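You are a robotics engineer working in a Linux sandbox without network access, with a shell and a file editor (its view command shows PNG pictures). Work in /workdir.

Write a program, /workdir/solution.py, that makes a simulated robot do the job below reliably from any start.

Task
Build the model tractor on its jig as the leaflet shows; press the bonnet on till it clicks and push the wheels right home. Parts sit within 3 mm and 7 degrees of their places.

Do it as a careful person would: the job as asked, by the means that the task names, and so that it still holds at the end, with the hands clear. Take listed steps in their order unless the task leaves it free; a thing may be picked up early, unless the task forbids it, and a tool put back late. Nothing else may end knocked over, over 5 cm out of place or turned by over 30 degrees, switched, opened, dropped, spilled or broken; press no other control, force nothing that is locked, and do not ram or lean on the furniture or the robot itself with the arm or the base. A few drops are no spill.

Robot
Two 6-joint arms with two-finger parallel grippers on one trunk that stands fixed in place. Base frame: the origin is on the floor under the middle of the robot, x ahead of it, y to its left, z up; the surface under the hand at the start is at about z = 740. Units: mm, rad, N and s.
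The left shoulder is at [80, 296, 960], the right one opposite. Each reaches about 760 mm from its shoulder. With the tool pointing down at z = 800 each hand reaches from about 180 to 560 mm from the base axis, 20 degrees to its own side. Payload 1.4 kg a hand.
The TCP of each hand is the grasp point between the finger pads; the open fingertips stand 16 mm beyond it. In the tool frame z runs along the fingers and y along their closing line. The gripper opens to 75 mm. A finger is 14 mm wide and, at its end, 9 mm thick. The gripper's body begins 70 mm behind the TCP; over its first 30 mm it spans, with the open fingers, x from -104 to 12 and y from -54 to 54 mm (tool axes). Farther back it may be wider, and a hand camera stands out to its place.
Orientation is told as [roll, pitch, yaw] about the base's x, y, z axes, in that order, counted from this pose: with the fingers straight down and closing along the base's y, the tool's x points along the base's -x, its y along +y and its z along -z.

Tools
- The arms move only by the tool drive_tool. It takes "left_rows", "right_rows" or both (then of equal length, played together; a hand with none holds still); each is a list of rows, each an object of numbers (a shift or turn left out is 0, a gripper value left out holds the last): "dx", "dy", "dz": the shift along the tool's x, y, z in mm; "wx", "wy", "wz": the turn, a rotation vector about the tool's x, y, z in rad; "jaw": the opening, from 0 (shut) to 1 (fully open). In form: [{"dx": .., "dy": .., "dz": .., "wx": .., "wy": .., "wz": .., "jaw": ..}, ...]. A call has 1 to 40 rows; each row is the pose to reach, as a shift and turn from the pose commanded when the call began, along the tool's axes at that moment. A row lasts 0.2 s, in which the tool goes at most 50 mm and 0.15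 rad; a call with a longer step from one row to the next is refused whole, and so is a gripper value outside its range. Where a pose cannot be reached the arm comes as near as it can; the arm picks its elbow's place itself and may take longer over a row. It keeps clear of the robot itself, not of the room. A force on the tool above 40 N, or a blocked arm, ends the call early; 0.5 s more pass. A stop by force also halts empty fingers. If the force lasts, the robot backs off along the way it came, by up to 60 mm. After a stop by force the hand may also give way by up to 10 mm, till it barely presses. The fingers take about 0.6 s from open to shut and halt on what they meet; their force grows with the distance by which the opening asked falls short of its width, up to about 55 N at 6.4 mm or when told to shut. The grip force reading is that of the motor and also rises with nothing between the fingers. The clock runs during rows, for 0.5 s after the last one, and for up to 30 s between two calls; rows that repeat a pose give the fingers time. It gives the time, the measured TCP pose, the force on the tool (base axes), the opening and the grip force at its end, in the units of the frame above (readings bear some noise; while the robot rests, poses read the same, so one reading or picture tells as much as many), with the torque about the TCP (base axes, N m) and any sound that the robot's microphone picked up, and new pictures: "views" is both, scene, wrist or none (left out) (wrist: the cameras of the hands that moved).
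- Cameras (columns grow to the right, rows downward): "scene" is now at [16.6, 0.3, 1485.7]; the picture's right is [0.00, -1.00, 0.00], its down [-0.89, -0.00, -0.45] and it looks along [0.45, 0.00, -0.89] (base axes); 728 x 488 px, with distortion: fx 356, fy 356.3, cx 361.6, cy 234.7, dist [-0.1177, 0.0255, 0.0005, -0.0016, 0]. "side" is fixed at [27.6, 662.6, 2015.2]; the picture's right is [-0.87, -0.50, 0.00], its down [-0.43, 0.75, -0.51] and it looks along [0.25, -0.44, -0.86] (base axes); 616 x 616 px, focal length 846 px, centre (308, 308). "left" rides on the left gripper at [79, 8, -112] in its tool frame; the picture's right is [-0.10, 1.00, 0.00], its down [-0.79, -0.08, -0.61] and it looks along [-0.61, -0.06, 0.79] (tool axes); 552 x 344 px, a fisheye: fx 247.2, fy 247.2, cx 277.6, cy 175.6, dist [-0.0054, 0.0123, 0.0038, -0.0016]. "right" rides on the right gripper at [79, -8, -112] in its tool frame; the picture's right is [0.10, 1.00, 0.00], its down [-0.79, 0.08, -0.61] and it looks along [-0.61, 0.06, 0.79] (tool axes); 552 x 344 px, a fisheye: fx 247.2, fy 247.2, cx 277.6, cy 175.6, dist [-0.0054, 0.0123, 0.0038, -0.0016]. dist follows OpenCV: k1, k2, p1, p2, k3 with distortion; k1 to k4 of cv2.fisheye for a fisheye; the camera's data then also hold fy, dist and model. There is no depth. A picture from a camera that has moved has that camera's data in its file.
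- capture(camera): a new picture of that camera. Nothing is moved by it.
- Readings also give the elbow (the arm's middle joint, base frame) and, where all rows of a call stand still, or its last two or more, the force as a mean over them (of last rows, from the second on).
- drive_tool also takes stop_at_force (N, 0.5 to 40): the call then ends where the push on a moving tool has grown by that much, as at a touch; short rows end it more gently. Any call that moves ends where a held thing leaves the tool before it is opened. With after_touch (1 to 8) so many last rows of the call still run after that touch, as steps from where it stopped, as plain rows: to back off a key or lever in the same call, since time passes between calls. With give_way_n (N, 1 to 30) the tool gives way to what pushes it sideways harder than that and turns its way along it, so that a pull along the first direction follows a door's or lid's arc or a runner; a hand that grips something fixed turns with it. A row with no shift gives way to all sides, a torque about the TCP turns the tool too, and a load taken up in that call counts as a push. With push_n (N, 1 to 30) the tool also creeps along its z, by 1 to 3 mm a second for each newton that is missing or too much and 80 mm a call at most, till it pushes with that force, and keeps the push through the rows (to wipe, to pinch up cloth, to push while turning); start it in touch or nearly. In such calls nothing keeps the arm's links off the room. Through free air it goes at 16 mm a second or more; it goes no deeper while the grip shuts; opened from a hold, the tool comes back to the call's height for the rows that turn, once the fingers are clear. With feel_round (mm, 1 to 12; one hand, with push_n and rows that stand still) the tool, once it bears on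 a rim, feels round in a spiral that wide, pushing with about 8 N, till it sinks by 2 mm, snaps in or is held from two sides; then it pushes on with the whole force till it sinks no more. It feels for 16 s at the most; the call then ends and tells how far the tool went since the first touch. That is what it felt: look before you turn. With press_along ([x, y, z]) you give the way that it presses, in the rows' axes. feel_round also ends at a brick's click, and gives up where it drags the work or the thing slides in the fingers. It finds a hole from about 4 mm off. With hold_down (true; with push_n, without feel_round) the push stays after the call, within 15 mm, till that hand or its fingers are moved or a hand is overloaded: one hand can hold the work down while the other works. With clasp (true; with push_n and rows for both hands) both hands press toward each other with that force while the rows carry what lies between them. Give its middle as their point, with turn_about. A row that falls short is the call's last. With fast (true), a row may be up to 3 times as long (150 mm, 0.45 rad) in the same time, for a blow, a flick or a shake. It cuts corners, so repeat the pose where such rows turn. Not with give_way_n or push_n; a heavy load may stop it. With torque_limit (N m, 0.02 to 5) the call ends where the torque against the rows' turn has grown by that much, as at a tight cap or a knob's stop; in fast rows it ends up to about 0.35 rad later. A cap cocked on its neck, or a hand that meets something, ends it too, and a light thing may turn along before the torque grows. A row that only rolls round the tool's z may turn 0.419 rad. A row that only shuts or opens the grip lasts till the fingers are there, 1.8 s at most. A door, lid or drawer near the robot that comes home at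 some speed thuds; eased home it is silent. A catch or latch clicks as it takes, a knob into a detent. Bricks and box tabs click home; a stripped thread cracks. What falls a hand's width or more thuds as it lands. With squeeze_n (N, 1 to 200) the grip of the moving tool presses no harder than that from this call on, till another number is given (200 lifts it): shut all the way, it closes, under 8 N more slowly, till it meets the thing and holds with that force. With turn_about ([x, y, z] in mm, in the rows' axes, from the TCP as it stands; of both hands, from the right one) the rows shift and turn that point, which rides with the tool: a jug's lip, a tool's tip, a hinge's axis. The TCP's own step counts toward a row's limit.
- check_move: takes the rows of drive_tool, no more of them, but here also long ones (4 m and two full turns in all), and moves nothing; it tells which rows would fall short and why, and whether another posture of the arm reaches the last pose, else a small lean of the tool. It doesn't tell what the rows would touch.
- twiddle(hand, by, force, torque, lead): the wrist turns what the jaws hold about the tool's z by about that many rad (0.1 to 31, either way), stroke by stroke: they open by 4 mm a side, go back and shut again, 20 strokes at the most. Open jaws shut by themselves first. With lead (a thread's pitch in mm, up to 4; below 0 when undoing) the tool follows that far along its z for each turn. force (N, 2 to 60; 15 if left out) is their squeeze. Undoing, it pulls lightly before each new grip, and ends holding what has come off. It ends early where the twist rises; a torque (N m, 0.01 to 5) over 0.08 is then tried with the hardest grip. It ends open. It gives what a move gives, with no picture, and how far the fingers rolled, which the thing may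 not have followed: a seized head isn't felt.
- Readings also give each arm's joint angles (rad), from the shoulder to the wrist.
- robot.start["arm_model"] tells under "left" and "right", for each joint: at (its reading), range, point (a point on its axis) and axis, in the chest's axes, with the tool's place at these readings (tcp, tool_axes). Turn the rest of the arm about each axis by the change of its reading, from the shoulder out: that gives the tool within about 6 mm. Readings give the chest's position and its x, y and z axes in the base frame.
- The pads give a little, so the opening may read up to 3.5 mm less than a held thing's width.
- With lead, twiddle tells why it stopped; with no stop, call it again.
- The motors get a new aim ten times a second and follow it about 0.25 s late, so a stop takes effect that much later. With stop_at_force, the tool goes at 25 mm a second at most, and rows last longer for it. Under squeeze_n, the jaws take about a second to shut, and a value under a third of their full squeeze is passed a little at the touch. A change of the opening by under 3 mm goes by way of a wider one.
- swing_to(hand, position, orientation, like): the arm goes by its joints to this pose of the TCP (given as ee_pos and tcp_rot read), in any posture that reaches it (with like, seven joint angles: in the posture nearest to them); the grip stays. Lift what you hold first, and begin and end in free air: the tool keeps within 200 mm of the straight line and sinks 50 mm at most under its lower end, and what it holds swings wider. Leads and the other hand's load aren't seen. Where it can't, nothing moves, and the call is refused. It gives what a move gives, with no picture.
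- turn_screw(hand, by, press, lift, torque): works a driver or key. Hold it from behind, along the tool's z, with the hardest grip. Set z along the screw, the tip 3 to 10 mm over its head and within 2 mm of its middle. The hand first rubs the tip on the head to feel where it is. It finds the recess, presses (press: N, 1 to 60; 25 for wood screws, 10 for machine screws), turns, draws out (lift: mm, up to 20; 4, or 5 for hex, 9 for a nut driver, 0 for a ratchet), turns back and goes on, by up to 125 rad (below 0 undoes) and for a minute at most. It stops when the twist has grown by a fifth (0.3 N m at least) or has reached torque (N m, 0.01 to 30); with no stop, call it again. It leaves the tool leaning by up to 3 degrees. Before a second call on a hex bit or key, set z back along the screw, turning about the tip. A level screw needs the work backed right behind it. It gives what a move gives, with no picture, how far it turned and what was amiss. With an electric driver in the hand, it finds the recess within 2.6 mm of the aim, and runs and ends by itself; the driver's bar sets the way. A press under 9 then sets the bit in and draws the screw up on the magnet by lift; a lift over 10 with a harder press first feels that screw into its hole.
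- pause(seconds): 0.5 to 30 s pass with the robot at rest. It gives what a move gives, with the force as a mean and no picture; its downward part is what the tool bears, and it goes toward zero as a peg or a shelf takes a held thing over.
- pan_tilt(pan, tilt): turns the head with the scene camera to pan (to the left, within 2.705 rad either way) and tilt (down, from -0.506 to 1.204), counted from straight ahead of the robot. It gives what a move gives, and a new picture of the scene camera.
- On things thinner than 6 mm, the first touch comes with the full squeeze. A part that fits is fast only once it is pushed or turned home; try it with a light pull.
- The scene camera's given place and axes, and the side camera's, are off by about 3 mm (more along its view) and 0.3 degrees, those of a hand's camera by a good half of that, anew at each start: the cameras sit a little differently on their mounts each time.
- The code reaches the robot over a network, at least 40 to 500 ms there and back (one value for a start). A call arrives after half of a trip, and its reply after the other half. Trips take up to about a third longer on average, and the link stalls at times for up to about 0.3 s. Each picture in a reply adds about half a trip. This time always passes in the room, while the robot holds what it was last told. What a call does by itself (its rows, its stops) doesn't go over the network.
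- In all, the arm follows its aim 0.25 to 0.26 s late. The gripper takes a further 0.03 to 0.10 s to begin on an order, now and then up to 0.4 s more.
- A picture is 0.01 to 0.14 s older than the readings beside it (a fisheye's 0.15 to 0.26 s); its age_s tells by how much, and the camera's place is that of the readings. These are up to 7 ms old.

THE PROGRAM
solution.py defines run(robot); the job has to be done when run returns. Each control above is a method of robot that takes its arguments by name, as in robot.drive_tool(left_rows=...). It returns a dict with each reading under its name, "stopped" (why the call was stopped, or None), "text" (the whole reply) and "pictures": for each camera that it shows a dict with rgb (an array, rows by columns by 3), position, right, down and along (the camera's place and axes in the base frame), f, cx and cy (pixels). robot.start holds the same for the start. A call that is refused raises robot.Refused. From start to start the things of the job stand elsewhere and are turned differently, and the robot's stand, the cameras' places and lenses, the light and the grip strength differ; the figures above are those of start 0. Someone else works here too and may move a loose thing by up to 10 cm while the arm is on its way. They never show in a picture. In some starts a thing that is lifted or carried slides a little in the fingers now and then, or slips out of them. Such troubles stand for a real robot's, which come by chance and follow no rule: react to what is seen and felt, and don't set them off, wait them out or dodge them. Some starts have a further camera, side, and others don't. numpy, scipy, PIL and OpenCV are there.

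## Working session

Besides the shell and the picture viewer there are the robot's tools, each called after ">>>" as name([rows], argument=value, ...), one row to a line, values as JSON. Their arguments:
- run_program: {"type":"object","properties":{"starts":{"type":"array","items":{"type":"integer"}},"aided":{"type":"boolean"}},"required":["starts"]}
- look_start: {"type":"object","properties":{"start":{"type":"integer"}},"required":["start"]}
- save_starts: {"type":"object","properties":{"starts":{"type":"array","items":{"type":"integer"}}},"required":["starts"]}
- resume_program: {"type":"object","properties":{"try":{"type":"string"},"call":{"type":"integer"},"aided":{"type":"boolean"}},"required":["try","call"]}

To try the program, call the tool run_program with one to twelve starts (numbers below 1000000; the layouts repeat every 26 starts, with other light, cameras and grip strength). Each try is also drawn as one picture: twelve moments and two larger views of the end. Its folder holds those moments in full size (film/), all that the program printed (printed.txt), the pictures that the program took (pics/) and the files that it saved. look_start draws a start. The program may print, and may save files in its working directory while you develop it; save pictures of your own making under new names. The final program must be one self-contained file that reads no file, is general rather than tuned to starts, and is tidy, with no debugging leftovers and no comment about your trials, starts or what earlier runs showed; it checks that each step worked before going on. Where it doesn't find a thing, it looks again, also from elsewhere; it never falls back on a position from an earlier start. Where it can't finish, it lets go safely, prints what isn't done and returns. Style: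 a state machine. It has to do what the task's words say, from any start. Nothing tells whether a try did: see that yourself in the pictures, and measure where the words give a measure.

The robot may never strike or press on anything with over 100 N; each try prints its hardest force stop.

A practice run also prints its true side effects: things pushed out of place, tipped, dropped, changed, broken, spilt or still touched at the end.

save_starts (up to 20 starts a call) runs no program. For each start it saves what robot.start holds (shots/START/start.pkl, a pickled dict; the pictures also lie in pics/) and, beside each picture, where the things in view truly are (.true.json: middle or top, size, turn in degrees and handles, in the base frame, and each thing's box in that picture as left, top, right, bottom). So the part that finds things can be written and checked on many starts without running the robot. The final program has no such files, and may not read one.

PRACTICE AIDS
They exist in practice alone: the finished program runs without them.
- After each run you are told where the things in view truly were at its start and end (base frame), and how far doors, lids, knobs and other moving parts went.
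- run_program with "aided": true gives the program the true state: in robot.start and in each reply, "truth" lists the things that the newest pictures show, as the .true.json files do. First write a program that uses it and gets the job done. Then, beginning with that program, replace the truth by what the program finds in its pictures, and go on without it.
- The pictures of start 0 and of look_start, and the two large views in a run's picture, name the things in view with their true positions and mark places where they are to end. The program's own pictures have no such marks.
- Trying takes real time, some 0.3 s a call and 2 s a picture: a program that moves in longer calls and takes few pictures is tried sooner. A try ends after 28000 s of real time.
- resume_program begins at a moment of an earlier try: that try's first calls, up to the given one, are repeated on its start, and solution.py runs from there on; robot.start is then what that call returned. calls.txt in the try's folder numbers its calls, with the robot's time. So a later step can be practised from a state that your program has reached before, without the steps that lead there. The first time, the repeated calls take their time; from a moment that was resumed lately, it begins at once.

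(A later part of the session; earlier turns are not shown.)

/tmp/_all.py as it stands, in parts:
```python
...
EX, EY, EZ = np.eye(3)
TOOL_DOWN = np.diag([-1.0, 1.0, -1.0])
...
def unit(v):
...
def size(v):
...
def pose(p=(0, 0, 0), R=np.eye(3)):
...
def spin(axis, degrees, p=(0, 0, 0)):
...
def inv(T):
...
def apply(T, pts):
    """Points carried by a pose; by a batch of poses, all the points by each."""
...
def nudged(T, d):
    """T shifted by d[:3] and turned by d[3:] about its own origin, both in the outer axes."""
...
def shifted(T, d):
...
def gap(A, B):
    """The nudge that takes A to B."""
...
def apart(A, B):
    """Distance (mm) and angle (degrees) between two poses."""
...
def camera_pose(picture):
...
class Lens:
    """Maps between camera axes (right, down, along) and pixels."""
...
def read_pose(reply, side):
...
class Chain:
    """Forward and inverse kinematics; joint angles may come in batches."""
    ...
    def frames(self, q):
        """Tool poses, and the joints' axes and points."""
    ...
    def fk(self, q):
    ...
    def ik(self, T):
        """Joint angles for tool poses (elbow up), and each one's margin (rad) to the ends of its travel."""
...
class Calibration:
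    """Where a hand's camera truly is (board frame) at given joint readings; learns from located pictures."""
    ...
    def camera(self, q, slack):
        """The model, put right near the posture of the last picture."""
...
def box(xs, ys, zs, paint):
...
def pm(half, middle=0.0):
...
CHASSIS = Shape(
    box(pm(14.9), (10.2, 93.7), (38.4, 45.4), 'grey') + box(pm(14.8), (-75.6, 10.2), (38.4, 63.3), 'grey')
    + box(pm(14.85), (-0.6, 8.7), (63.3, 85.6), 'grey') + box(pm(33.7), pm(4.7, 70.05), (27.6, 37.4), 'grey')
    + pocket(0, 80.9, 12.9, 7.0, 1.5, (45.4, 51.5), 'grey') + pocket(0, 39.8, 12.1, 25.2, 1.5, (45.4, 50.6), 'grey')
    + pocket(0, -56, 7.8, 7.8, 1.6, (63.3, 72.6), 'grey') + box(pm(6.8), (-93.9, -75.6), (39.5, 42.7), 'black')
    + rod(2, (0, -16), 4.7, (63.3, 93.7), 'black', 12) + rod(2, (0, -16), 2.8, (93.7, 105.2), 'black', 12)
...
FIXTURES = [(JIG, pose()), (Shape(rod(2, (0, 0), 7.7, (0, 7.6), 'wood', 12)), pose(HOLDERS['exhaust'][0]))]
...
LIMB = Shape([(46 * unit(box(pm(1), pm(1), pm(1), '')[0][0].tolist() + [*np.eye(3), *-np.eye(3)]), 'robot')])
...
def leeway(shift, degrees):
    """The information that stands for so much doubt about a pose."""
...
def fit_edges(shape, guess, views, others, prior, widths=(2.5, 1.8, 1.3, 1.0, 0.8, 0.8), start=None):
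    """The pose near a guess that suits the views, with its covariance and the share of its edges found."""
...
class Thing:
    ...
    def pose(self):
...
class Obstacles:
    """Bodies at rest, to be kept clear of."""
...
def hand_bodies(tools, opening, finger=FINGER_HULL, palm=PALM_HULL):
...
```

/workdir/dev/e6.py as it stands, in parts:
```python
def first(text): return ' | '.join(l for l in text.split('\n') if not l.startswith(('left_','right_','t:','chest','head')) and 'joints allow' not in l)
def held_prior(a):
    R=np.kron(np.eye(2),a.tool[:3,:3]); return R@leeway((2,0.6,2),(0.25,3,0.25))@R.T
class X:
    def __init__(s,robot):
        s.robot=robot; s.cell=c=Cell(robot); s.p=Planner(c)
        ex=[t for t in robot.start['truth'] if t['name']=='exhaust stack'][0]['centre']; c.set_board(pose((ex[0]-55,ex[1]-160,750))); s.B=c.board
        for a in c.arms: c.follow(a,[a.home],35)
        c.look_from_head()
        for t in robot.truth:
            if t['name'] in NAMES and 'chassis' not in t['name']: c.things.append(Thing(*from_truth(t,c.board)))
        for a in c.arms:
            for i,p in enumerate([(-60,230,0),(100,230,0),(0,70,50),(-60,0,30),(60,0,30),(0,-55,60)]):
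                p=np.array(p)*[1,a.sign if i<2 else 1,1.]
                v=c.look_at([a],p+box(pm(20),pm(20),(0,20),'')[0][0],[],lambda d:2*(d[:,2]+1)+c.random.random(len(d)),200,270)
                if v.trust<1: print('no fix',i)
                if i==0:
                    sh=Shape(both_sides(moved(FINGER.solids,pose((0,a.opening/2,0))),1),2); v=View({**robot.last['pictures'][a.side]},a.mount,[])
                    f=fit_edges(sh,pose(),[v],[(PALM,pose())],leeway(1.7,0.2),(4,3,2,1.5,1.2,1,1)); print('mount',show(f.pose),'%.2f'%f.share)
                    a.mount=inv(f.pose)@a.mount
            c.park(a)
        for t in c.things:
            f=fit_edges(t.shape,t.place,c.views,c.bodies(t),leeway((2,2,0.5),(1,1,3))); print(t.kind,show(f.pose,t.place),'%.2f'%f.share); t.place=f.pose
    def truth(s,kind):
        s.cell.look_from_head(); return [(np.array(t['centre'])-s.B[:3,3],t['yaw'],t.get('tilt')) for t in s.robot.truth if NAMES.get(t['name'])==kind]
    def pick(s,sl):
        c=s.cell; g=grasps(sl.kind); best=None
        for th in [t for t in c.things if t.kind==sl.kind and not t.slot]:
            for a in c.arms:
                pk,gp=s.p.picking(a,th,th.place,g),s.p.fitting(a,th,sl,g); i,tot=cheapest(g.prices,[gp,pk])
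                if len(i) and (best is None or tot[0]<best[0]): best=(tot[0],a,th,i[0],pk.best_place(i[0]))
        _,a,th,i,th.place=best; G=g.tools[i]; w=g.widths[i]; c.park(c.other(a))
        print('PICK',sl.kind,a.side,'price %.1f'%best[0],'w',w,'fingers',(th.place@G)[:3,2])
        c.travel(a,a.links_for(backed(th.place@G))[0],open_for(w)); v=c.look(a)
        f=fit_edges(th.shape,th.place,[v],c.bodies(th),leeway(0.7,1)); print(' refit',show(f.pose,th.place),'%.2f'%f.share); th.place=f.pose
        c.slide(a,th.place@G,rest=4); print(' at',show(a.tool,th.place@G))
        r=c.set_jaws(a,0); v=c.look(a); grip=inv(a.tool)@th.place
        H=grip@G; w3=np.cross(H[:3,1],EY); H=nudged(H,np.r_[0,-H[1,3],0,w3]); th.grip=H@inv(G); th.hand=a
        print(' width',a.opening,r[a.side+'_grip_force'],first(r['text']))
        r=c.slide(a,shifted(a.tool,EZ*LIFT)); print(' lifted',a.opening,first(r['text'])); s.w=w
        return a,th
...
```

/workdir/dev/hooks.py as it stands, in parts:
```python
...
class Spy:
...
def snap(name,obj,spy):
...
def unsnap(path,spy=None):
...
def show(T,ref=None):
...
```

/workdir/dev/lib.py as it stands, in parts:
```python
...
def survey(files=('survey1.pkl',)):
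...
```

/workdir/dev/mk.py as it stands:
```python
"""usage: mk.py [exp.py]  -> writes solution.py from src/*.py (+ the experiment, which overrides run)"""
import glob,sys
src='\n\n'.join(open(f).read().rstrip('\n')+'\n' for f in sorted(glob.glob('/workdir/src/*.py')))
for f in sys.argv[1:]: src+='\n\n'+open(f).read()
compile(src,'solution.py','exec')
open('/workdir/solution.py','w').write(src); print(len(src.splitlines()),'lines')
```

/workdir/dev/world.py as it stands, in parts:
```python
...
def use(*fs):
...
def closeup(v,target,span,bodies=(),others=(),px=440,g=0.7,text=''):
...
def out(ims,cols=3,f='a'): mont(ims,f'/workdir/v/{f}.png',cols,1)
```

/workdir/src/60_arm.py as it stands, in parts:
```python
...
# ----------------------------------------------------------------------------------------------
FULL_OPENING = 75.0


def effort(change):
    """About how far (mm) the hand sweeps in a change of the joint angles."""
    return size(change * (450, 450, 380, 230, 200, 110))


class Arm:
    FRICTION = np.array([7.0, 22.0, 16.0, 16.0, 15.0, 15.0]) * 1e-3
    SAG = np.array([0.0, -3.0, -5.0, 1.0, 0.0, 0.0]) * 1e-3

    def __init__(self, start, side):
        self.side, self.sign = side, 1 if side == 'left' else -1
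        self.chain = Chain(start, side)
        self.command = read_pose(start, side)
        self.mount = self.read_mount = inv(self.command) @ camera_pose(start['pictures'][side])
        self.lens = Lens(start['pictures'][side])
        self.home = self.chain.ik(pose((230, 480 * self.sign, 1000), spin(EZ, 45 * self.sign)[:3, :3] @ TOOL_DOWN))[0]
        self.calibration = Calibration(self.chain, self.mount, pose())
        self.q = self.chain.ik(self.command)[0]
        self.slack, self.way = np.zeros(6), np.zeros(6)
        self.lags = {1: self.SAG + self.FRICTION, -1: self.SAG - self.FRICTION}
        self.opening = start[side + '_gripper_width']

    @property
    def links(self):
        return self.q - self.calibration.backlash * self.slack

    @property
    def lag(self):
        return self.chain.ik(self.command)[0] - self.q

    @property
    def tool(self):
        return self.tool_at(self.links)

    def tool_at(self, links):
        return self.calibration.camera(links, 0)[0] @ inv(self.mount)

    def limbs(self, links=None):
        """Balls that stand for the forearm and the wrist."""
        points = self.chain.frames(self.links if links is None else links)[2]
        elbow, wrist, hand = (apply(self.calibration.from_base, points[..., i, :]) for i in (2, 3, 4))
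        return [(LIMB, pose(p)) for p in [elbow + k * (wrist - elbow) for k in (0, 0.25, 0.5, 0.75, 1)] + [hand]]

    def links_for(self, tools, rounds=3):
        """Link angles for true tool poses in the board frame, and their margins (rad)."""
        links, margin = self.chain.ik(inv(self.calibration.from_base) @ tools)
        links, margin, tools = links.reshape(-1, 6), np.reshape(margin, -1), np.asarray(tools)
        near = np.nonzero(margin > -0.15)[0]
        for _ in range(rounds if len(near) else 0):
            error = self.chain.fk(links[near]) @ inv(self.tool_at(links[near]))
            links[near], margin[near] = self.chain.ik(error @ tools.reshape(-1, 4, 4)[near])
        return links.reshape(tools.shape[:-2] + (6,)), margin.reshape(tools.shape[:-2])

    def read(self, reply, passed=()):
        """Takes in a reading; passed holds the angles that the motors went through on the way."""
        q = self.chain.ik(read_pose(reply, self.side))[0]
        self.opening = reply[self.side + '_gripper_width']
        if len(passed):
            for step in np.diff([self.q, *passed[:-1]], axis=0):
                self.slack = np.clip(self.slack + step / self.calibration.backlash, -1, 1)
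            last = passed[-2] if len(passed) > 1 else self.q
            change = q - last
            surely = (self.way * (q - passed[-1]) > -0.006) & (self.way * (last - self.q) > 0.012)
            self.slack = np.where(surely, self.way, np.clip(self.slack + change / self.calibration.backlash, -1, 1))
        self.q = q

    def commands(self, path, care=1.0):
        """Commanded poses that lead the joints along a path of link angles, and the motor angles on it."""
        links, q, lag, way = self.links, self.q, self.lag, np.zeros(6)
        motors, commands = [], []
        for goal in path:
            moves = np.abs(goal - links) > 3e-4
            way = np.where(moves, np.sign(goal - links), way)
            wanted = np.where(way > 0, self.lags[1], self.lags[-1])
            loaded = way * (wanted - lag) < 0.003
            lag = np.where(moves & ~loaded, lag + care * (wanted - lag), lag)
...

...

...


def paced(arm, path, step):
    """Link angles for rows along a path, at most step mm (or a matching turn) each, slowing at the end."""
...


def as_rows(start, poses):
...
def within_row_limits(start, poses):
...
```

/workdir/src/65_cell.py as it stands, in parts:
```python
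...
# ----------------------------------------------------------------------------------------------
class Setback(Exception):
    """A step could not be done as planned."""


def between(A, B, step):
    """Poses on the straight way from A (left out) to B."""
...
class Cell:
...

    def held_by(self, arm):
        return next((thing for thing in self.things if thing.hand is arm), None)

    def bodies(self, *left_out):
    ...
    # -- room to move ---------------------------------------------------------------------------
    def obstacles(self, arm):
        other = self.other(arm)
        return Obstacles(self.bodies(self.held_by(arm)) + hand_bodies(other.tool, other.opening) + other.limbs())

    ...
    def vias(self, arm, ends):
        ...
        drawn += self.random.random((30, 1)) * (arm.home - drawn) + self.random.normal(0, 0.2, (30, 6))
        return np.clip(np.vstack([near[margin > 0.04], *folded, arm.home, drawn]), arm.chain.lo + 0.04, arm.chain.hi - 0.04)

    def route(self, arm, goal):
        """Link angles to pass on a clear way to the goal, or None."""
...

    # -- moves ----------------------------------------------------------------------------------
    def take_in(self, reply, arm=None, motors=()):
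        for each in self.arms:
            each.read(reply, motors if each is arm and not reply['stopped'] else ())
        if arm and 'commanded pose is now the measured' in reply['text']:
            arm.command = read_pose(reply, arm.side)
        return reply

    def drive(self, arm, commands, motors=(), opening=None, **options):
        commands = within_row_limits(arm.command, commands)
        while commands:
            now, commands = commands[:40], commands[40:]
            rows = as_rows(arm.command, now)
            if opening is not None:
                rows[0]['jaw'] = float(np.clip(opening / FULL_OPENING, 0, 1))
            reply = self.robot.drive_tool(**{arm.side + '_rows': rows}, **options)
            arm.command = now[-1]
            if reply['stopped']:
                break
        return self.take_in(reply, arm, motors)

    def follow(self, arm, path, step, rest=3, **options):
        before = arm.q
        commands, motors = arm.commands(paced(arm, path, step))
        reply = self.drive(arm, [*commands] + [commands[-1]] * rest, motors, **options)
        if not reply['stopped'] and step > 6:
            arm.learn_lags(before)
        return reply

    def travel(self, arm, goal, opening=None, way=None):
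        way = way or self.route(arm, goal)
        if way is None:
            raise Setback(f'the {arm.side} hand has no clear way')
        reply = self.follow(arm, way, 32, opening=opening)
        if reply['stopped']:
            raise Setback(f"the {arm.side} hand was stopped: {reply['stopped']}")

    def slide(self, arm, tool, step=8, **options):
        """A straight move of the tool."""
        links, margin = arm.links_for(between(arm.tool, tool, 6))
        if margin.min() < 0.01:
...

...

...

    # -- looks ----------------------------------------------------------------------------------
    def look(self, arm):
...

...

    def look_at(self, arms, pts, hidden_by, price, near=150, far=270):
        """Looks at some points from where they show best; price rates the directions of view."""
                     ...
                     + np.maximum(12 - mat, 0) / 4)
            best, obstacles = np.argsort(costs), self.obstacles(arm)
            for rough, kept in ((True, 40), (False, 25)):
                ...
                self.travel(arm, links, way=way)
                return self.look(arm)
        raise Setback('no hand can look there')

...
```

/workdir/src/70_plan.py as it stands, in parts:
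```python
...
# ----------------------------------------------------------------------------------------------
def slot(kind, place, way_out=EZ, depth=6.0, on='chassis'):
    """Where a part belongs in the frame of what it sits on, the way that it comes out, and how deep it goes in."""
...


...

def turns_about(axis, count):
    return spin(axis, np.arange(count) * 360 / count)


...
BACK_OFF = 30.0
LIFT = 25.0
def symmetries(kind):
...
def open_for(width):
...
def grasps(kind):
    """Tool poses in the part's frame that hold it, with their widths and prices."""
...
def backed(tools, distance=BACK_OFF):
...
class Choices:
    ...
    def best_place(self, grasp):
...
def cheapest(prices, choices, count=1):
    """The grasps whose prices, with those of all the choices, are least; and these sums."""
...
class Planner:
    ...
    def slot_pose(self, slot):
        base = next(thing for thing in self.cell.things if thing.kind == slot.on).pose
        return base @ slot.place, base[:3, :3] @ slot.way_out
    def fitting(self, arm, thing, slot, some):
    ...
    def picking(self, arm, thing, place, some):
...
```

View /workdir/v/a.png

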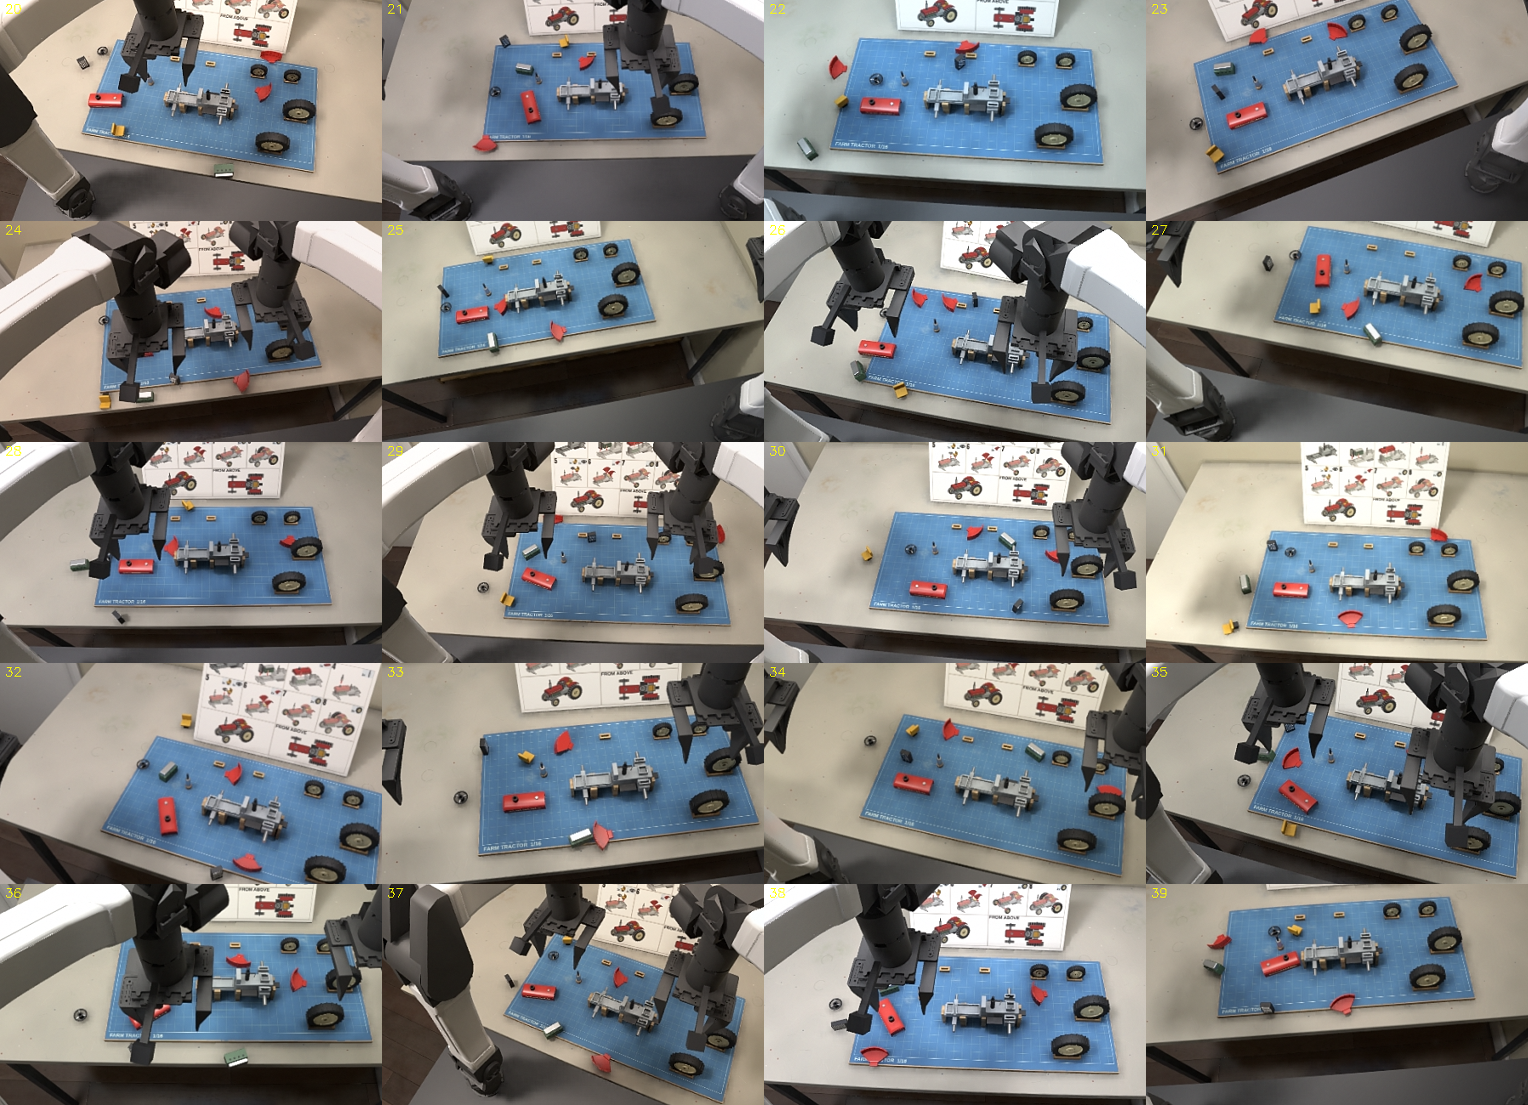

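```bash
cd /workdir
python3 - <<'E'
import re
s=open('/workdir/src/60_arm.py').read()
a=s.index('class Arm:'); b=s.index('def paced')
new='''class Arm:
    FRICTION = np.array([9.0, 21.0, 16.0, 17.0, 15.0, 15.0]) * 1e-3
    SAG = np.array([0.0, -3.0, -5.0, 1.0, 0.0, 0.0]) * 1e-3
    STIFFNESS = np.array([80.0, 80.0, 80.0, 15.0, 6.0, 5.0]) * 1e3

    def __init__(self, start, side):
        self.side, self.sign = side, 1 if side == 'left' else -1
        self.chain = Chain(start, side)
        self.command = read_pose(start, side)
        self.mount = self.read_mount = inv(self.command) @ camera_pose(start['pictures'][side])
        self.lens = Lens(start['pictures'][side])
        self.home = self.chain.ik(pose((230, 480 * self.sign, 1000), spin(EZ, 45 * self.sign)[:3, :3] @ TOOL_DOWN))[0]
        self.calibration = Calibration(self.chain, self.mount, pose())
        self.q = self.chain.ik(self.command)[0]
        self.slack, self.trail = np.zeros(6), [self.home]
        self.lags = np.array([self.SAG, self.SAG + self.FRICTION, self.SAG - self.FRICTION])
        self.opening = start[side + '_gripper_width']

    @property
    def links(self):
        return self.q - self.calibration.backlash * self.slack

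    @property
    def tool(self):
        return self.tool_at(self.links)

    def tool_at(self, links):
        return self.calibration.camera(links, 0)[0] @ inv(self.mount)

    def limbs(self, links=None):
        """Balls that stand for the forearm and the wrist."""
        points = self.chain.frames(self.links if links is None else links)[2]
        elbow, wrist, hand = (apply(self.calibration.from_base, points[..., i, :]) for i in (2, 3, 4))
        return [(LIMB, pose(p)) for p in [elbow + k * (wrist - elbow) for k in (0, 0.25, 0.5, 0.75, 1)] + [hand]]

    def links_for(self, tools, rounds=3):
        """Link angles for true tool poses in the board frame, and their margins (rad)."""
        links, margin = self.chain.ik(inv(self.calibration.from_base) @ tools)
        links, margin, tools = links.reshape(-1, 6), np.reshape(margin, -1), np.asarray(tools)
        near = np.nonzero(margin > -0.15)[0]
        for _ in range(rounds if len(near) else 0):
            error = self.chain.fk(links[near]) @ inv(self.tool_at(links[near]))
            links[near], margin[near] = self.chain.ik(error @ tools.reshape(-1, 4, 4)[near])
        return links.reshape(tools.shape[:-2] + (6,)), margin.reshape(tools.shape[:-2])

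    def read(self, reply, passed=()):
        """Takes in a reading; passed holds the link angles that the arm was led through."""
        q = self.chain.ik(read_pose(reply, self.side))[0]
        self.opening = reply[self.side + '_gripper_width']
        if len(passed):
            steps = np.diff([self.links, *passed], axis=0)
            for step in steps * (np.abs(steps) > 1e-3):
                self.slack = np.clip(self.slack + step / 0.006, -1, 1)
        self.q = q

    def lead(self, ways):
        """By how much the command has to lead joints that go up (1), down (-1) or stay (0)."""
        return self.lags[ways, np.arange(6)]

    def led(self, path):
        """Commands that lead the joints along a path of link angles."""
        ways = [np.zeros(6, int)]
        for step in np.diff([self.links, *path], axis=0):
            ways.append(np.where(np.abs(step) > 3e-4, np.sign(step), ways[-1]).astype(int))
        return path + self.lead(np.array(ways[1:]))

    def learn_lags(self, ways):
        lag = self.chain.ik(self.command)[0] - self.links
        self.lags[ways, np.arange(6)] += 0.6 * np.clip(lag - self.lead(ways), -0.02, 0.02)

    def bearing(self, point, force):
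        """What the commands need on top for the tool to press with a force (N) at a point."""
        _, axes, points = self.chain.frames(self.links)
        to_base = inv(self.calibration.from_base)
        return np.cross(axes, apply(to_base, point) - points) @ (to_base[:3, :3] @ force) / self.STIFFNESS


class Stroke:
    """A short straight move after a run-up of every joint. It ends alike each time, despite their friction."""

    RUN_UP = np.array([16.0, 25.0, 25.0, 30.0, 30.0, 30.0]) * 1e-3

    def __init__(self, arm, goal, way_out, length):
        line, margin = arm.links_for(shifted(goal, np.outer(np.linspace(length, 0, round(length / 5.3) + 1), way_out)))
        if margin.min() < 0.03:
            raise Setback(f'the {arm.side} hand is at the end of its reach')
        self.arm, self.goal, self.ways = arm, goal, np.where(line[-1] > line[0], 1, -1)
        run_up = -self.ways * np.maximum(self.RUN_UP - np.abs(line[-1] - line[0]), 0)
        self.start, self.path = line[0], np.vstack([line[0] + np.outer((1, 1, 0.6, 0.2), run_up), line, line[-1], line[-1]])
        self.lags = arm.lead(np.outer([-1, -1] + [1] * (len(self.path) - 2), self.ways))

    def rows(self, aim):
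        """Link angles and commands, first for the way back to the start, then for the stroke to end at the aim."""
        change = np.diff(self.arm.links_for(np.array([self.goal, aim]))[0], axis=0)
        links, start = self.arm.links, self.start + change[0]
        back = np.linspace(links, start, 2 + int(apart(*self.arm.chain.fk([links, start]))[0] / 6))[1:]
        return np.vstack([back, self.path + change]), np.vstack([self.arm.led(back), self.path + self.lags + change])


'''
s=s[:a]+new+s[b:]
s=s.replace('''FULL_OPENING = 75.0

''','''FULL_OPENING = 75.0


class Setback(Exception):
    """A step could not be done as planned."""

''')
open('/workdir/src/60_arm.py','w').write(s)

s=open('/workdir/src/65_cell.py').read()
s=s.replace('''class Setback(Exception):
    """A step could not be done as planned."""


''','')
a=s.index('    # -- moves'); b=s.index('    # -- looks')
new='''    # -- moves ----------------------------------------------------------------------------------
    def drive(self, arm, commands, passed=(), opening=None):
        """Plays commanded poses; passed holds the link angles that they are to bring about."""
        commands = within_row_limits(arm.command, commands)
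        while commands:
            now, commands = commands[:40], commands[40:]
            rows = as_rows(arm.command, now)
            if opening is not None:
                rows[0]['jaw'] = float(np.clip(opening / FULL_OPENING, 0, 1))
            reply = self.robot.drive_tool(**{arm.side + '_rows': rows})
            arm.command = now[-1]
            if reply['stopped']:
                break
        for each in self.arms:
            each.read(reply, passed if each is arm and not reply['stopped'] else ())
        if reply['stopped']:
            arm.command = read_pose(reply, arm.side)
            raise Setback(f"the {arm.side} hand was {reply['stopped']}")
        return reply

    def follow(self, arm, path, step, rest=2, opening=None):
        path = paced(arm, path, step)
        commands = arm.chain.fk(arm.led(path))
        return self.drive(arm, [*commands] + [commands[-1]] * rest, path, opening)

    def travel(self, arm, goal, opening=None, way=None):
        way = way or self.route(arm, goal)
        if way is None:
            raise Setback(f'the {arm.side} hand has no clear way')
        arm.trail = arm.trail[-10:] + [arm.links, *way[:-1]]
        self.follow(arm, way, 32, opening=opening)

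    def slide(self, arm, tool, step=7):
        """A straight move of the tool."""
        links, margin = arm.links_for(between(arm.tool, tool, 6))
        if margin.min() < 0.01:
            raise Setback(f'the {arm.side} hand is at the end of its reach')
        return self.follow(arm, links, step)

    def strike(self, stroke, aim):
        path, commands = stroke.rows(aim)
        return self.drive(stroke.arm, stroke.arm.chain.fk(commands), path)

    def press(self, arm, tool, point, force):
        """A straight move of the tool, at whose end it presses with a force."""
        path = paced(arm, arm.links_for(between(arm.tool, tool, 6))[0], 5)
        path = np.vstack([path, [path[-1]] * 5])
        share = np.clip(np.arange(len(path)) - len(path) + 7, 0, 4) / 4
        return self.drive(arm, arm.chain.fk(arm.led(path) + np.outer(share, arm.bearing(point, force))), path)

    def ease(self, arm):
        """Takes the load off the joints."""
        now, slack = arm.chain.ik(arm.command)[0], arm.links + arm.SAG
        return self.drive(arm, arm.chain.fk(np.linspace(now, slack, 3)[1:]))

    def set_jaws(self, arm, opening):
        return self.drive(arm, [arm.command], opening=opening)

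    def park(self, *arms):
        """Takes arms home, in an order that leaves each a way."""
        arms = [arm for arm in arms if effort(arm.links - arm.home) > 30]
        while arms:
            arm, way = next(((arm, way) for arm in arms for way in [self.route(arm, arm.home)] if way), (arms[0], None))
            self.travel(arm, arm.home, way=way)
            arms.remove(arm)

'''
s=s[:a]+new+s[b:]
s=s.replace("np.vstack([near[margin > 0.04], *folded, arm.home, drawn]), arm","np.vstack([near[margin > 0.04], *folded, arm.home, *arm.trail, drawn]),\n                       arm")
s=s.replace('''    def obstacles(self, arm):
        other = self.other(arm)
        return Obstacles(self.bodies(self.held_by(arm)) + hand_bodies(other.tool, other.opening) + other.limbs())''','''    def obstacles(self, arm, more=()):
        other = self.other(arm)
        return Obstacles([*self.bodies(self.held_by(arm)), *hand_bodies(other.tool, other.opening), *other.limbs(), *more])''')
s=s.replace("def look_at(self, arms, pts, hidden_by, price, near=150, far=270):","def look_at(self, arms, pts, hidden_by, price, near=150, far=270, keep_off=()):")
s=s.replace("best, obstacles = np.argsort(costs), self.obstacles(arm)","best, obstacles = np.argsort(costs), self.obstacles(arm, keep_off)")
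open('/workdir/src/65_cell.py','w').write(s)
E
cat > src/80_hands.py <<'E'
# ----------------------------------------------------------------------------------------------
# What the hands do with a part: take it, and fit it
# ----------------------------------------------------------------------------------------------
def held_leeway(arm, shift):
    """A held part can only slide and turn between the pads."""
    R = np.kron(np.eye(2), arm.tool[:3, :3])
    return R @ leeway((shift, 0.5, shift), (0.3, 1.5 * shift, 0.3)) @ R.T


class Search:
    """Odds for where a hole truly lies, across the way in, from where the pictures put it."""

    STEP = 0.15

    def __init__(self, way_out):
        first = unit(np.cross(way_out, EY))
        a, b = np.mgrid[-22:23, -22:23] * self.STEP
        self.places = a[..., None] * first + b[..., None] * np.cross(way_out, first)
        self.odds = (1 + (a * a + b * b) / 0.6) ** -2.2

    def missed_at(self, place):
        self.odds *= 0.15 + 0.85 / (1 + np.exp(np.minimum((0.55 - size(self.places - place)) / 0.12, 50)))

    @property
    def best(self):
        return self.places.reshape(-1, 3)[ndimage.gaussian_filter(self.odds, 0.55 / self.STEP, mode='constant').argmax()]


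class Hands:
    def __init__(self, cell):
        self.cell = cell

    def reach(self, arm, tool, way_out, length, within=2.0):
        """Brings the tool to a pose in free air."""
        stroke, aim = Stroke(arm, tool, way_out, length), tool
        for attempt in range(3):
            self.cell.strike(stroke, aim)
            miss = gap(arm.tool, tool)
            note('  reach', miss[:3], (arm.chain.ik(arm.command)[0] - arm.links) * 1000, stroke.ways)
            if attempt == 0:
                arm.learn_lags(stroke.ways)
            if size(miss[:3]) < within:
                break
            aim = nudged(aim, miss)
        if size(miss[:3]) > 3 * within:
            raise Setback(f'the {arm.side} hand does not get to its place')

    def take(self, arm, thing, grasp, width):
        cell = self.cell
        cell.travel(arm, arm.links_for(backed(thing.pose @ grasp))[0], open_for(width))
        fit = fit_edges(thing.shape, thing.pose, [cell.look(arm)], cell.bodies(thing), leeway(0.7, 1))
        note('  refit', show(fit.pose, thing.pose), '%.2f' % fit.share)
        thing.place = fit.pose
        tool = thing.pose @ grasp
        self.reach(arm, tool, -tool[:3, 2], BACK_OFF)
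        cell.set_jaws(arm, 0)
        cell.look(arm)
        note('  width', arm.opening, width, show(arm.tool, tool))
        between_pads = inv(arm.tool) @ tool
        square = np.r_[0, -between_pads[1, 3], 0, np.cross(between_pads[:3, 1], EY)]
        thing.grip, thing.hand, thing.width = nudged(between_pads, square) @ inv(grasp), arm, arm.opening
        cell.slide(arm, shifted(arm.tool, EZ * LIFT))

    def measure_grip(self, thing, views, wide):
        """Finds how a held part lies between the fingers."""
        arm, others = thing.hand, self.cell.bodies(thing)
        prior = held_leeway(arm, 2.0 if wide else 0.5)
        down = unit(np.cross(arm.tool[:3, 1], np.cross(-EZ + 0.05 * arm.tool[:3, 2], arm.tool[:3, 1])))
        guesses = shifted(thing.pose, np.outer((0, 2.5, 5, 7.5) if wide else (0,), down))
        fits = [fit_edges(thing.shape, guess, views, others, prior) for guess in guesses]
        fit = max(fits, key=lambda fit: fit.share)
        if wide:
            note('  grip', show(fit.pose, thing.pose), np.array([f.share for f in fits]) * 100, np.sqrt(np.diag(fit.doubt))[:3] * 10, self.cell.robot.file)
        thing.grip = inv(arm.tool) @ fit.pose
        return fit.share

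    def seat_of(self, thing, slot):
        """The pose, among those alike, in which a part sits in its slot; and the way out of it."""
        base = self.cell.thing(slot.on).pose
        places = base @ slot.place @ symmetries(thing.kind)
        return places[apart(places, thing.pose)[1].argmin()], base[:3, :3] @ slot.way_out

    def watch(self, thing, slot, eyes, wide=False):
        """Looks at a held part and at what it goes onto."""
        cell, base = self.cell, self.cell.thing(slot.on)
        views = [cell.look(arm) for arm in eyes]
        base.place = fit_edges(base.shape, base.place, views, cell.bodies(base), leeway(0.5, 0.4)).pose
        share = self.measure_grip(thing, views, wide)
        return share

    def post_observer(self, arm, thing, seat, way_out):
        """Puts the other hand where it sees the part's leading side from a new direction, if it can."""
        cell, tool = self.cell, seat @ inv(thing.grip)
        skin = apply(thing.pose, thing.shape.skin)
        leading = skin[np.argsort(skin @ way_out)[:len(skin) // 2]]
        own = unit(leading.mean(0) - apply(arm.tool, arm.mount[:3, 3]))
        swept = [body for T in (tool, backed(tool)) for body in hand_bodies(T, arm.opening) + arm.limbs(arm.links_for(T)[0])]
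        try:
            cell.go_to_see([cell.other(arm)], leading[::len(leading) // 25], cell.bodies(thing),
                           lambda d: 2 * np.abs(d @ own) + 1.5 * (d @ way_out) ** 2, 150, 330, swept)
        except Setback:
            return [arm]
        return [arm, cell.other(arm)]

    def fit(self, arm, thing, slot, seat):
        cell = self.cell
        way_out = self.seat_of(thing, slot)[1]
        cell.travel(arm, arm.links_for(shifted(seat, way_out * (slot.depth + 20)) @ inv(thing.grip))[0])
        eyes = self.post_observer(arm, thing, seat, way_out)
        self.watch(thing, slot, eyes, wide=True)

        def held_at(height, aside=0.0):
            return shifted(self.seat_of(thing, slot)[0], way_out * (slot.depth + height) + aside)

        def height_and_aside():
            off = apply(thing.pose, slot.tip) - apply(held_at(0), slot.tip)
            return off @ way_out, off - way_out * (off @ way_out)

        aim = held_at(5)
        stroke, search = Stroke(arm, aim @ inv(thing.grip), way_out, 16), Search(way_out)
        cell.strike(stroke, stroke.goal)
        arm.learn_lags(stroke.ways)
        share = self.watch(thing, slot, eyes)
        bias = gap(stroke.goal, arm.tool)
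        note('  hover', show(thing.pose, held_at(0)), '%.2f' % share, bias[:3], 'base', show(cell.chassis.pose))
        for count in range(2, 22):
            aim = nudged(held_at(-3.5, search.best) @ inv(thing.grip), -bias)
            reply = cell.strike(stroke, aim)
            share = self.watch(thing, slot, eyes)
            height, aside = height_and_aside()
            note('  peck', search.best, show(thing.pose, held_at(0)), '%.1f' % height, aside, '%.2f' % share, reply[arm.side + '_force'], cell.robot.file)
            miss = gap(aim, arm.tool)[:3] - bias[:3]
            bias[:3] += (miss - way_out * (miss @ way_out)) / min(count, 3)
            if height < -1.8:
                break
            search.missed_at(aside)
        else:
            raise Setback('it does not go in')
        self.push_home(arm, thing, slot, eyes)

    def push_home(self, arm, thing, slot, eyes):
        cell = self.cell
        seat, way_out = self.seat_of(thing, slot)
        reply = cell.press(arm, seat @ inv(thing.grip), apply(thing.pose, slot.tip), -way_out * slot.force)
        share = self.watch(thing, slot, eyes)
        note('  pressed', show(thing.pose, seat), '%.2f' % share, reply[arm.side + '_force'], first(reply['text']), 'base', show(cell.chassis.pose), cell.robot.file)
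        self.eyes = eyes

    def let_go(self, arm, thing):
        cell = self.cell
        cell.ease(arm)
        thing.place, thing.hand = thing.pose, None
        cell.set_jaws(arm, open_for(thing.width + 1.5))
        cell.slide(arm, backed(arm.tool))
E
python3 - <<'E'
s=open('/workdir/src/65_cell.py').read()
s=s.replace('''    def look_at(self, arms, pts, hidden_by, price, near=150, far=270, keep_off=()):
        """Looks at some points from where they show best; price rates the directions of view."""''','''    def go_to_see(self, arms, pts, hidden_by, price, near=150, far=270, keep_off=()):
        """Takes one of the arms to where some points show best; price rates the directions of view."""''')
s=s.replace("                return self.look(arm)\n","                return arm\n")
s=s.replace('''    def held_by(self, arm):''','''    def thing(self, kind):
        return next(thing for thing in self.things if thing.kind == kind)

    def held_by(self, arm):''')
open('/workdir/src/65_cell.py','w').write(s)
s=open('/workdir/src/70_plan.py').read()
a=s.index('def slot('); b=s.index('def turns_about')
s=s[:a]+'''def slot(kind, place, depth, force=5.0, way_out=EZ, on='chassis'):
    """Where a part belongs on what carries it, how deep it goes in, the push for it, and the way that it comes out."""
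    return SimpleNamespace(kind=kind, place=place, depth=depth, force=force, way_out=np.asarray(way_out, float), on=on,
                           tip=np.zeros(3))


SLOTS = [
    slot('engine', pose((0, 39.8, 45.9)), 4.9),
    slot('radiator', pose((0, 80.9, 45.9)), 5.8),
    slot('bonnet', pose((0, 44.5, 70.8)), 15, 14),
    slot('exhaust', pose((0, 17.1, 22.0)), 9.6, on='bonnet'),
    slot('seat', pose((0, -56, 63.7)), 9.0),
    slot('steering wheel', pose((0, -16, 93.9)), 11.3),
    *[slot('mudguard', spin(EZ, 90 - 90 * s, (28 * s, -55, 58.7)), 10.0) for s in (1, -1)],
    *[slot('front wheel', pose((41 * s, 70, 31.7)), 15.6, 8, s * EX) for s in (1, -1)],
    *[slot('rear wheel', pose((47.5 * s, -55, 49.7)), 23.4, 8, s * EX) for s in (1, -1)],
]


'''+s[b:]
s=s.replace("base = next(thing for thing in self.cell.things if thing.kind == slot.on).pose","base = self.cell.thing(slot.on).pose")
open('/workdir/src/70_plan.py','w').write(s)
s=open('/workdir/dev/e6.py').read()
s=s[s.index('class X'):s.index('    def pick(')]
s=s.replace("v=c.look_at([a],p+box(pm(20),pm(20),(0,20),'')[0][0],[],lambda d:2*(d[:,2]+1)+c.random.random(len(d)),200,270)","v=c.look(c.go_to_see([a],p+box(pm(20),pm(20),(0,20),'')[0][0],[],lambda d:2*(d[:,2]+1)+c.random.random(len(d)),200,270))")
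s+='''    def do(s,sl):
        c=s.cell; g=grasps(sl.kind); best=None; h=Hands(c)
        for th in [t for t in c.things if t.kind==sl.kind and not t.slot]:
            for a in c.arms:
                pk,gp=s.p.picking(a,th,th.place,g),s.p.fitting(a,th,sl,g); i,tot=cheapest(g.prices,[gp,pk])
                if len(i) and (best is None or tot[0]<best[0]): best=(tot[0],a,th,i[0],pk.best_place(i[0]),gp.best_place(i[0]))
        if best is None: print('NO GRASP',sl.kind); return
        _,a,th,i,th.place,seat=best; G=g.tools[i]; w=g.widths[i]; c.park(c.other(a))
        print('PICK',sl.kind,a.side,'price %.1f'%best[0],'w',w,'fingers',(th.place@G)[:3,2],(seat@G)[:3,2])
        h.take(a,th,G,w); snap('taken',(s,a,th,seat),s.robot); h.fit(a,th,sl,seat); snap('pressed',(s,a,th,h),s.robot); h.let_go(a,th); th.slot=sl
        vs=[c.look(b) for b in h.eyes]; f=fit_edges(th.shape,th.pose,vs,c.bodies(th),leeway(1,2)); th.place=f.pose
        print('  free',show(f.pose,h.seat_of(th,sl)[0]),'%.2f'%f.share,s.robot.file); c.park(*c.arms[::-1 if a is c.arms[0] else 1]); print('  truth',s.truth(th.kind)); snap('done',s,s.robot)
'''
open('/workdir/dev/e6.py','w').write(s)
open('/workdir/dev/hooks.py','a').write('''def first(text): return ' | '.join(l for l in text.split('\\n') if not l.startswith(('left_','right_','t:','chest','head')) and 'joints allow' not in l)
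def note(*a): print(*a,flush=True)
''')
E
cat > dev/x.py <<'E'
def run(robot):
    robot=Spy(robot); x=unsnap('/workdir/runs/012_start19/snap_*survey.pkl',robot)
    for a in x.cell.arms: a.trail=[a.home]; a.lags=np.array([a.SAG,a.SAG+a.FRICTION,a.SAG-a.FRICTION])
    for sl in SLOTS[:4]: x.do(sl)
E
python3 dev/mk.py dev/hooks.py dev/e6.py dev/x.py
```

```text
1649 lines
```

>>> resume_program(try="012_start19", call=33, aided=true)

```text
start 19: the program crashed; ended at 256 s after 55 calls; force stops 0; side effects: none; picture: runs/019_start19/film.png
truly, at the start (base frame, mm): engine block middle [299.0, 189.0, 765.0], turned 159.0 degrees; radiator middle [333.0, 20.0, 770.0], turned -16.0 degrees; exhaust stack middle [475.0, 110.0, 776.0], turned -90.0 degrees; steering wheel middle [513.0, 190.0, 756.0], turned 12.0 degrees; tractor seat middle [266.0, -11.0, 759.0], turned 146.0 degrees; mudguard middle [499.0, -222.0, 759.0], turned -155.0 degrees; big rear wheel middle [340.0, -240.0, 791.0], turned -90.0 degrees; small front wheel middle [555.0, -185.0, 774.0], turned -90.0 degrees; mudguard middle [539.0, 3.0, 759.0], turned -166.0 degrees; big rear wheel middle [440.0, -300.0, 791.0], turned -90.0 degrees; small front wheel middle [555.0, -280.0, 774.0], turned -90.0 degrees; bonnet middle [405.0, 156.0, 766.0], turned -90.0 degrees; tractor chassis middle [420.0, -50.0, 816.0], turned -90.0 degrees; tractor kit board middle [455.0, -50.0, 769.0], turned -90.0 degrees
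truly, at the end (base frame, mm): engine block middle [420.0, -10.0, 811.0], turned 90.0 degrees; radiator middle [420.0, 31.0, 816.0], turned -90.0 degrees; exhaust stack middle [475.0, 110.0, 776.0], turned -90.0 degrees; steering wheel middle [513.0, 190.0, 756.0], turned 12.0 degrees; tractor seat middle [266.0, -11.0, 759.0], turned 146.0 degrees; mudguard middle [499.0, -222.0, 759.0], turned -155.0 degrees; big rear wheel middle [340.0, -240.0, 791.0], turned -90.0 degrees; small front wheel middle [555.0, -185.0, 774.0], turned -90.0 degrees; mudguard middle [539.0, 3.0, 759.0], turned -166.0 degrees; big rear wheel middle [440.0, -300.0, 791.0], turned -90.0 degrees; small front wheel middle [555.0, -280.0, 774.0], turned -90.0 degrees; bonnet middle [405.0, 156.0, 766.0], turned -90.0 degrees
e 0.2 w 21.8 fingers [ 0.2 -0.1 -1. ] [ 0.  -0.2 -1. ]
  refit (0.2 0.0 -0.2|-1.0 -1.1 -0.3) 0.63
  reach [0.3 0.9 0.6] [-12.9  15.6  11.3 -14.2 -15.  -12.1] [-1  1  1 -1 -1 -1]
  width 20.5 21.8 (1.0 -0.6 -0.2|0.2 0.6 0.2)
  grip (-0.1 0.0 1.0|0.9 -0.2 0.2) [71.1 70.9 44.5 43.7] [1.3 1.8 1.2] pics/060_right.png
  hover (0.6 1.2 8.8|0.2 -0.8 0.2) 0.72 [0.2 1.2 3.9] base (0.3 0.2 0.1|0.2 -0.2 0.0)
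  peck [-0.  0.  0.] (-0.0 0.3 -2.4|0.2 -0.2 0.3) -2.4 [-0.   0.3 -0. ] 0.71 [0.9, -0.5, 4.1] pics/067_right.png
  pressed (-0.1 0.3 2.3|0.2 -0.3 0.2) 0.71 [2.6, -4.3, 10.7]  base (0.3 -0.2 0.2|0.2 0.0 -0.3) pics/070_right.png
  free (2.8 0.7 2.5|-0.4 -5.6 1.9) 0.65 pics/076_right.png
  truth [(array([ 0., 40., 61.]), 90.0, 0)]
PICK radiator left price 0.0 w 23.8 fingers [ 0.2 -0.  -1. ] [-0.  -0.2 -1. ]
  refit (-0.1 -0.4 -0.3|-1.7 0.0 -0.0) 0.83
  reach [0.1 0.7 0.5] [-10.9  17.6  15.6 -17.3 -10.1 -11.8] [-1  1  1 -1 -1 -1]
  width 22.6 23.8 (0.8 -0.1 0.5|0.1 0.5 0.1)
  grip (-0.0 -0.3 -0.5|-0.3 0.1 -0.0) [82.6 82.6 66.4 74.7] [1.2 2.3 1.1] pics/093_right.png
  hover (-0.9 -1.0 6.4|-0.3 -0.2 0.1) 0.82 [-0.8 -0.6  1.7] base (0.2 -0.3 0.1|0.1 0.1 -0.4)
  peck [-0.  0.  0.] (-0.7 -0.4 -4.1|0.2 0.2 0.1) -4.1 [-0.7 -0.4 -0. ] 0.80 [0.7, 0.3, 2.9] pics/099_right.png
  pressed (-1.3 -0.2 -1.6|-0.2 0.0 -0.2) 0.80 [0.9, -1.3, 2.9]  base (-0.5 -0.3 0.4|-0.8 0.4 -0.1) pics/103_right.png
  free (0.1 -2.0 -1.1|-0.7 -0.9 0.0) 0.81 pics/108_right.png
  truth [(array([ 0., 81., 66.]), -90.0, 0)]
PICK bonnet left price 0.0 w 36.2 fingers [ 0.  -0.9 -0.3] [-0.  -0.9 -0.3]
Traceback (most recent call last):
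  File "solution.py", line 1649, in run
    for sl in SLOTS[:4]: x.do(sl)
                         ~~~~^^^^
  File "solution.py", line 1641, in do
    h.take(a,th,G,w); snap('taken',(s,a,th,seat),s.robot); h.fit(a,th,sl,seat); snap('pressed',(s,a,th,h),s.robot); h.let_go(a,th); th.slot=sl
    ~~~~~~^^^^^^^^^^
  File "solution.py", line 1449, in take
    cell.travel(arm, arm.links_for(backed(thing.pose @ grasp))[0], open_for(width))
    ~~~~~~~~~~~^^^^^^^^^^^^^^^^^^^^^^^^^^^^^^^^^^^^^^^^^^^^^^^^^^^^^^^^^^^^^^^^^^^^
  File "solution.py", line 1148, in travel
    raise Setback(f'the {arm.side} hand has no clear way')
<run_path>.Setback: the left hand has no clear way
```

```bash
cd /workdir; cat > dev/t.py <<'E'
exec(open('/workdir/dev/world.py').read()); use('e6.py')
fs=sorted(glob.glob('/workdir/runs/019_start19/snap*')); print(fs)
x=unsnap(fs[2]); c=x.cell; th=c.thing('engine')
ims=[]
for v in c.views[-2:]:
    ims.append(closeup(v,(0,40,60),100))
    ims.append(closeup(v,(0,40,60),100,[th.body],c.bodies()))
    ims.append(closeup(v,(0,40,60),100,[(th.shape,pose((0,40,46))),(CHASSIS,pose())],FIXTURES+[(th.shape,pose((0,40,46))),(CHASSIS,pose())]))
out(ims,3)
E
python3 dev/t.py
```

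```text
['/workdir/runs/019_start19/snap_0039_taken.pkl', '/workdir/runs/019_start19/snap_0052_pressed.pkl', '/workdir/runs/019_start19/snap_0061_done.pkl', '/workdir/runs/019_start19/snap_0067_taken.pkl', '/workdir/runs/019_start19/snap_0080_pressed.pkl', '/workdir/runs/019_start19/snap_0088_done.pkl']
```

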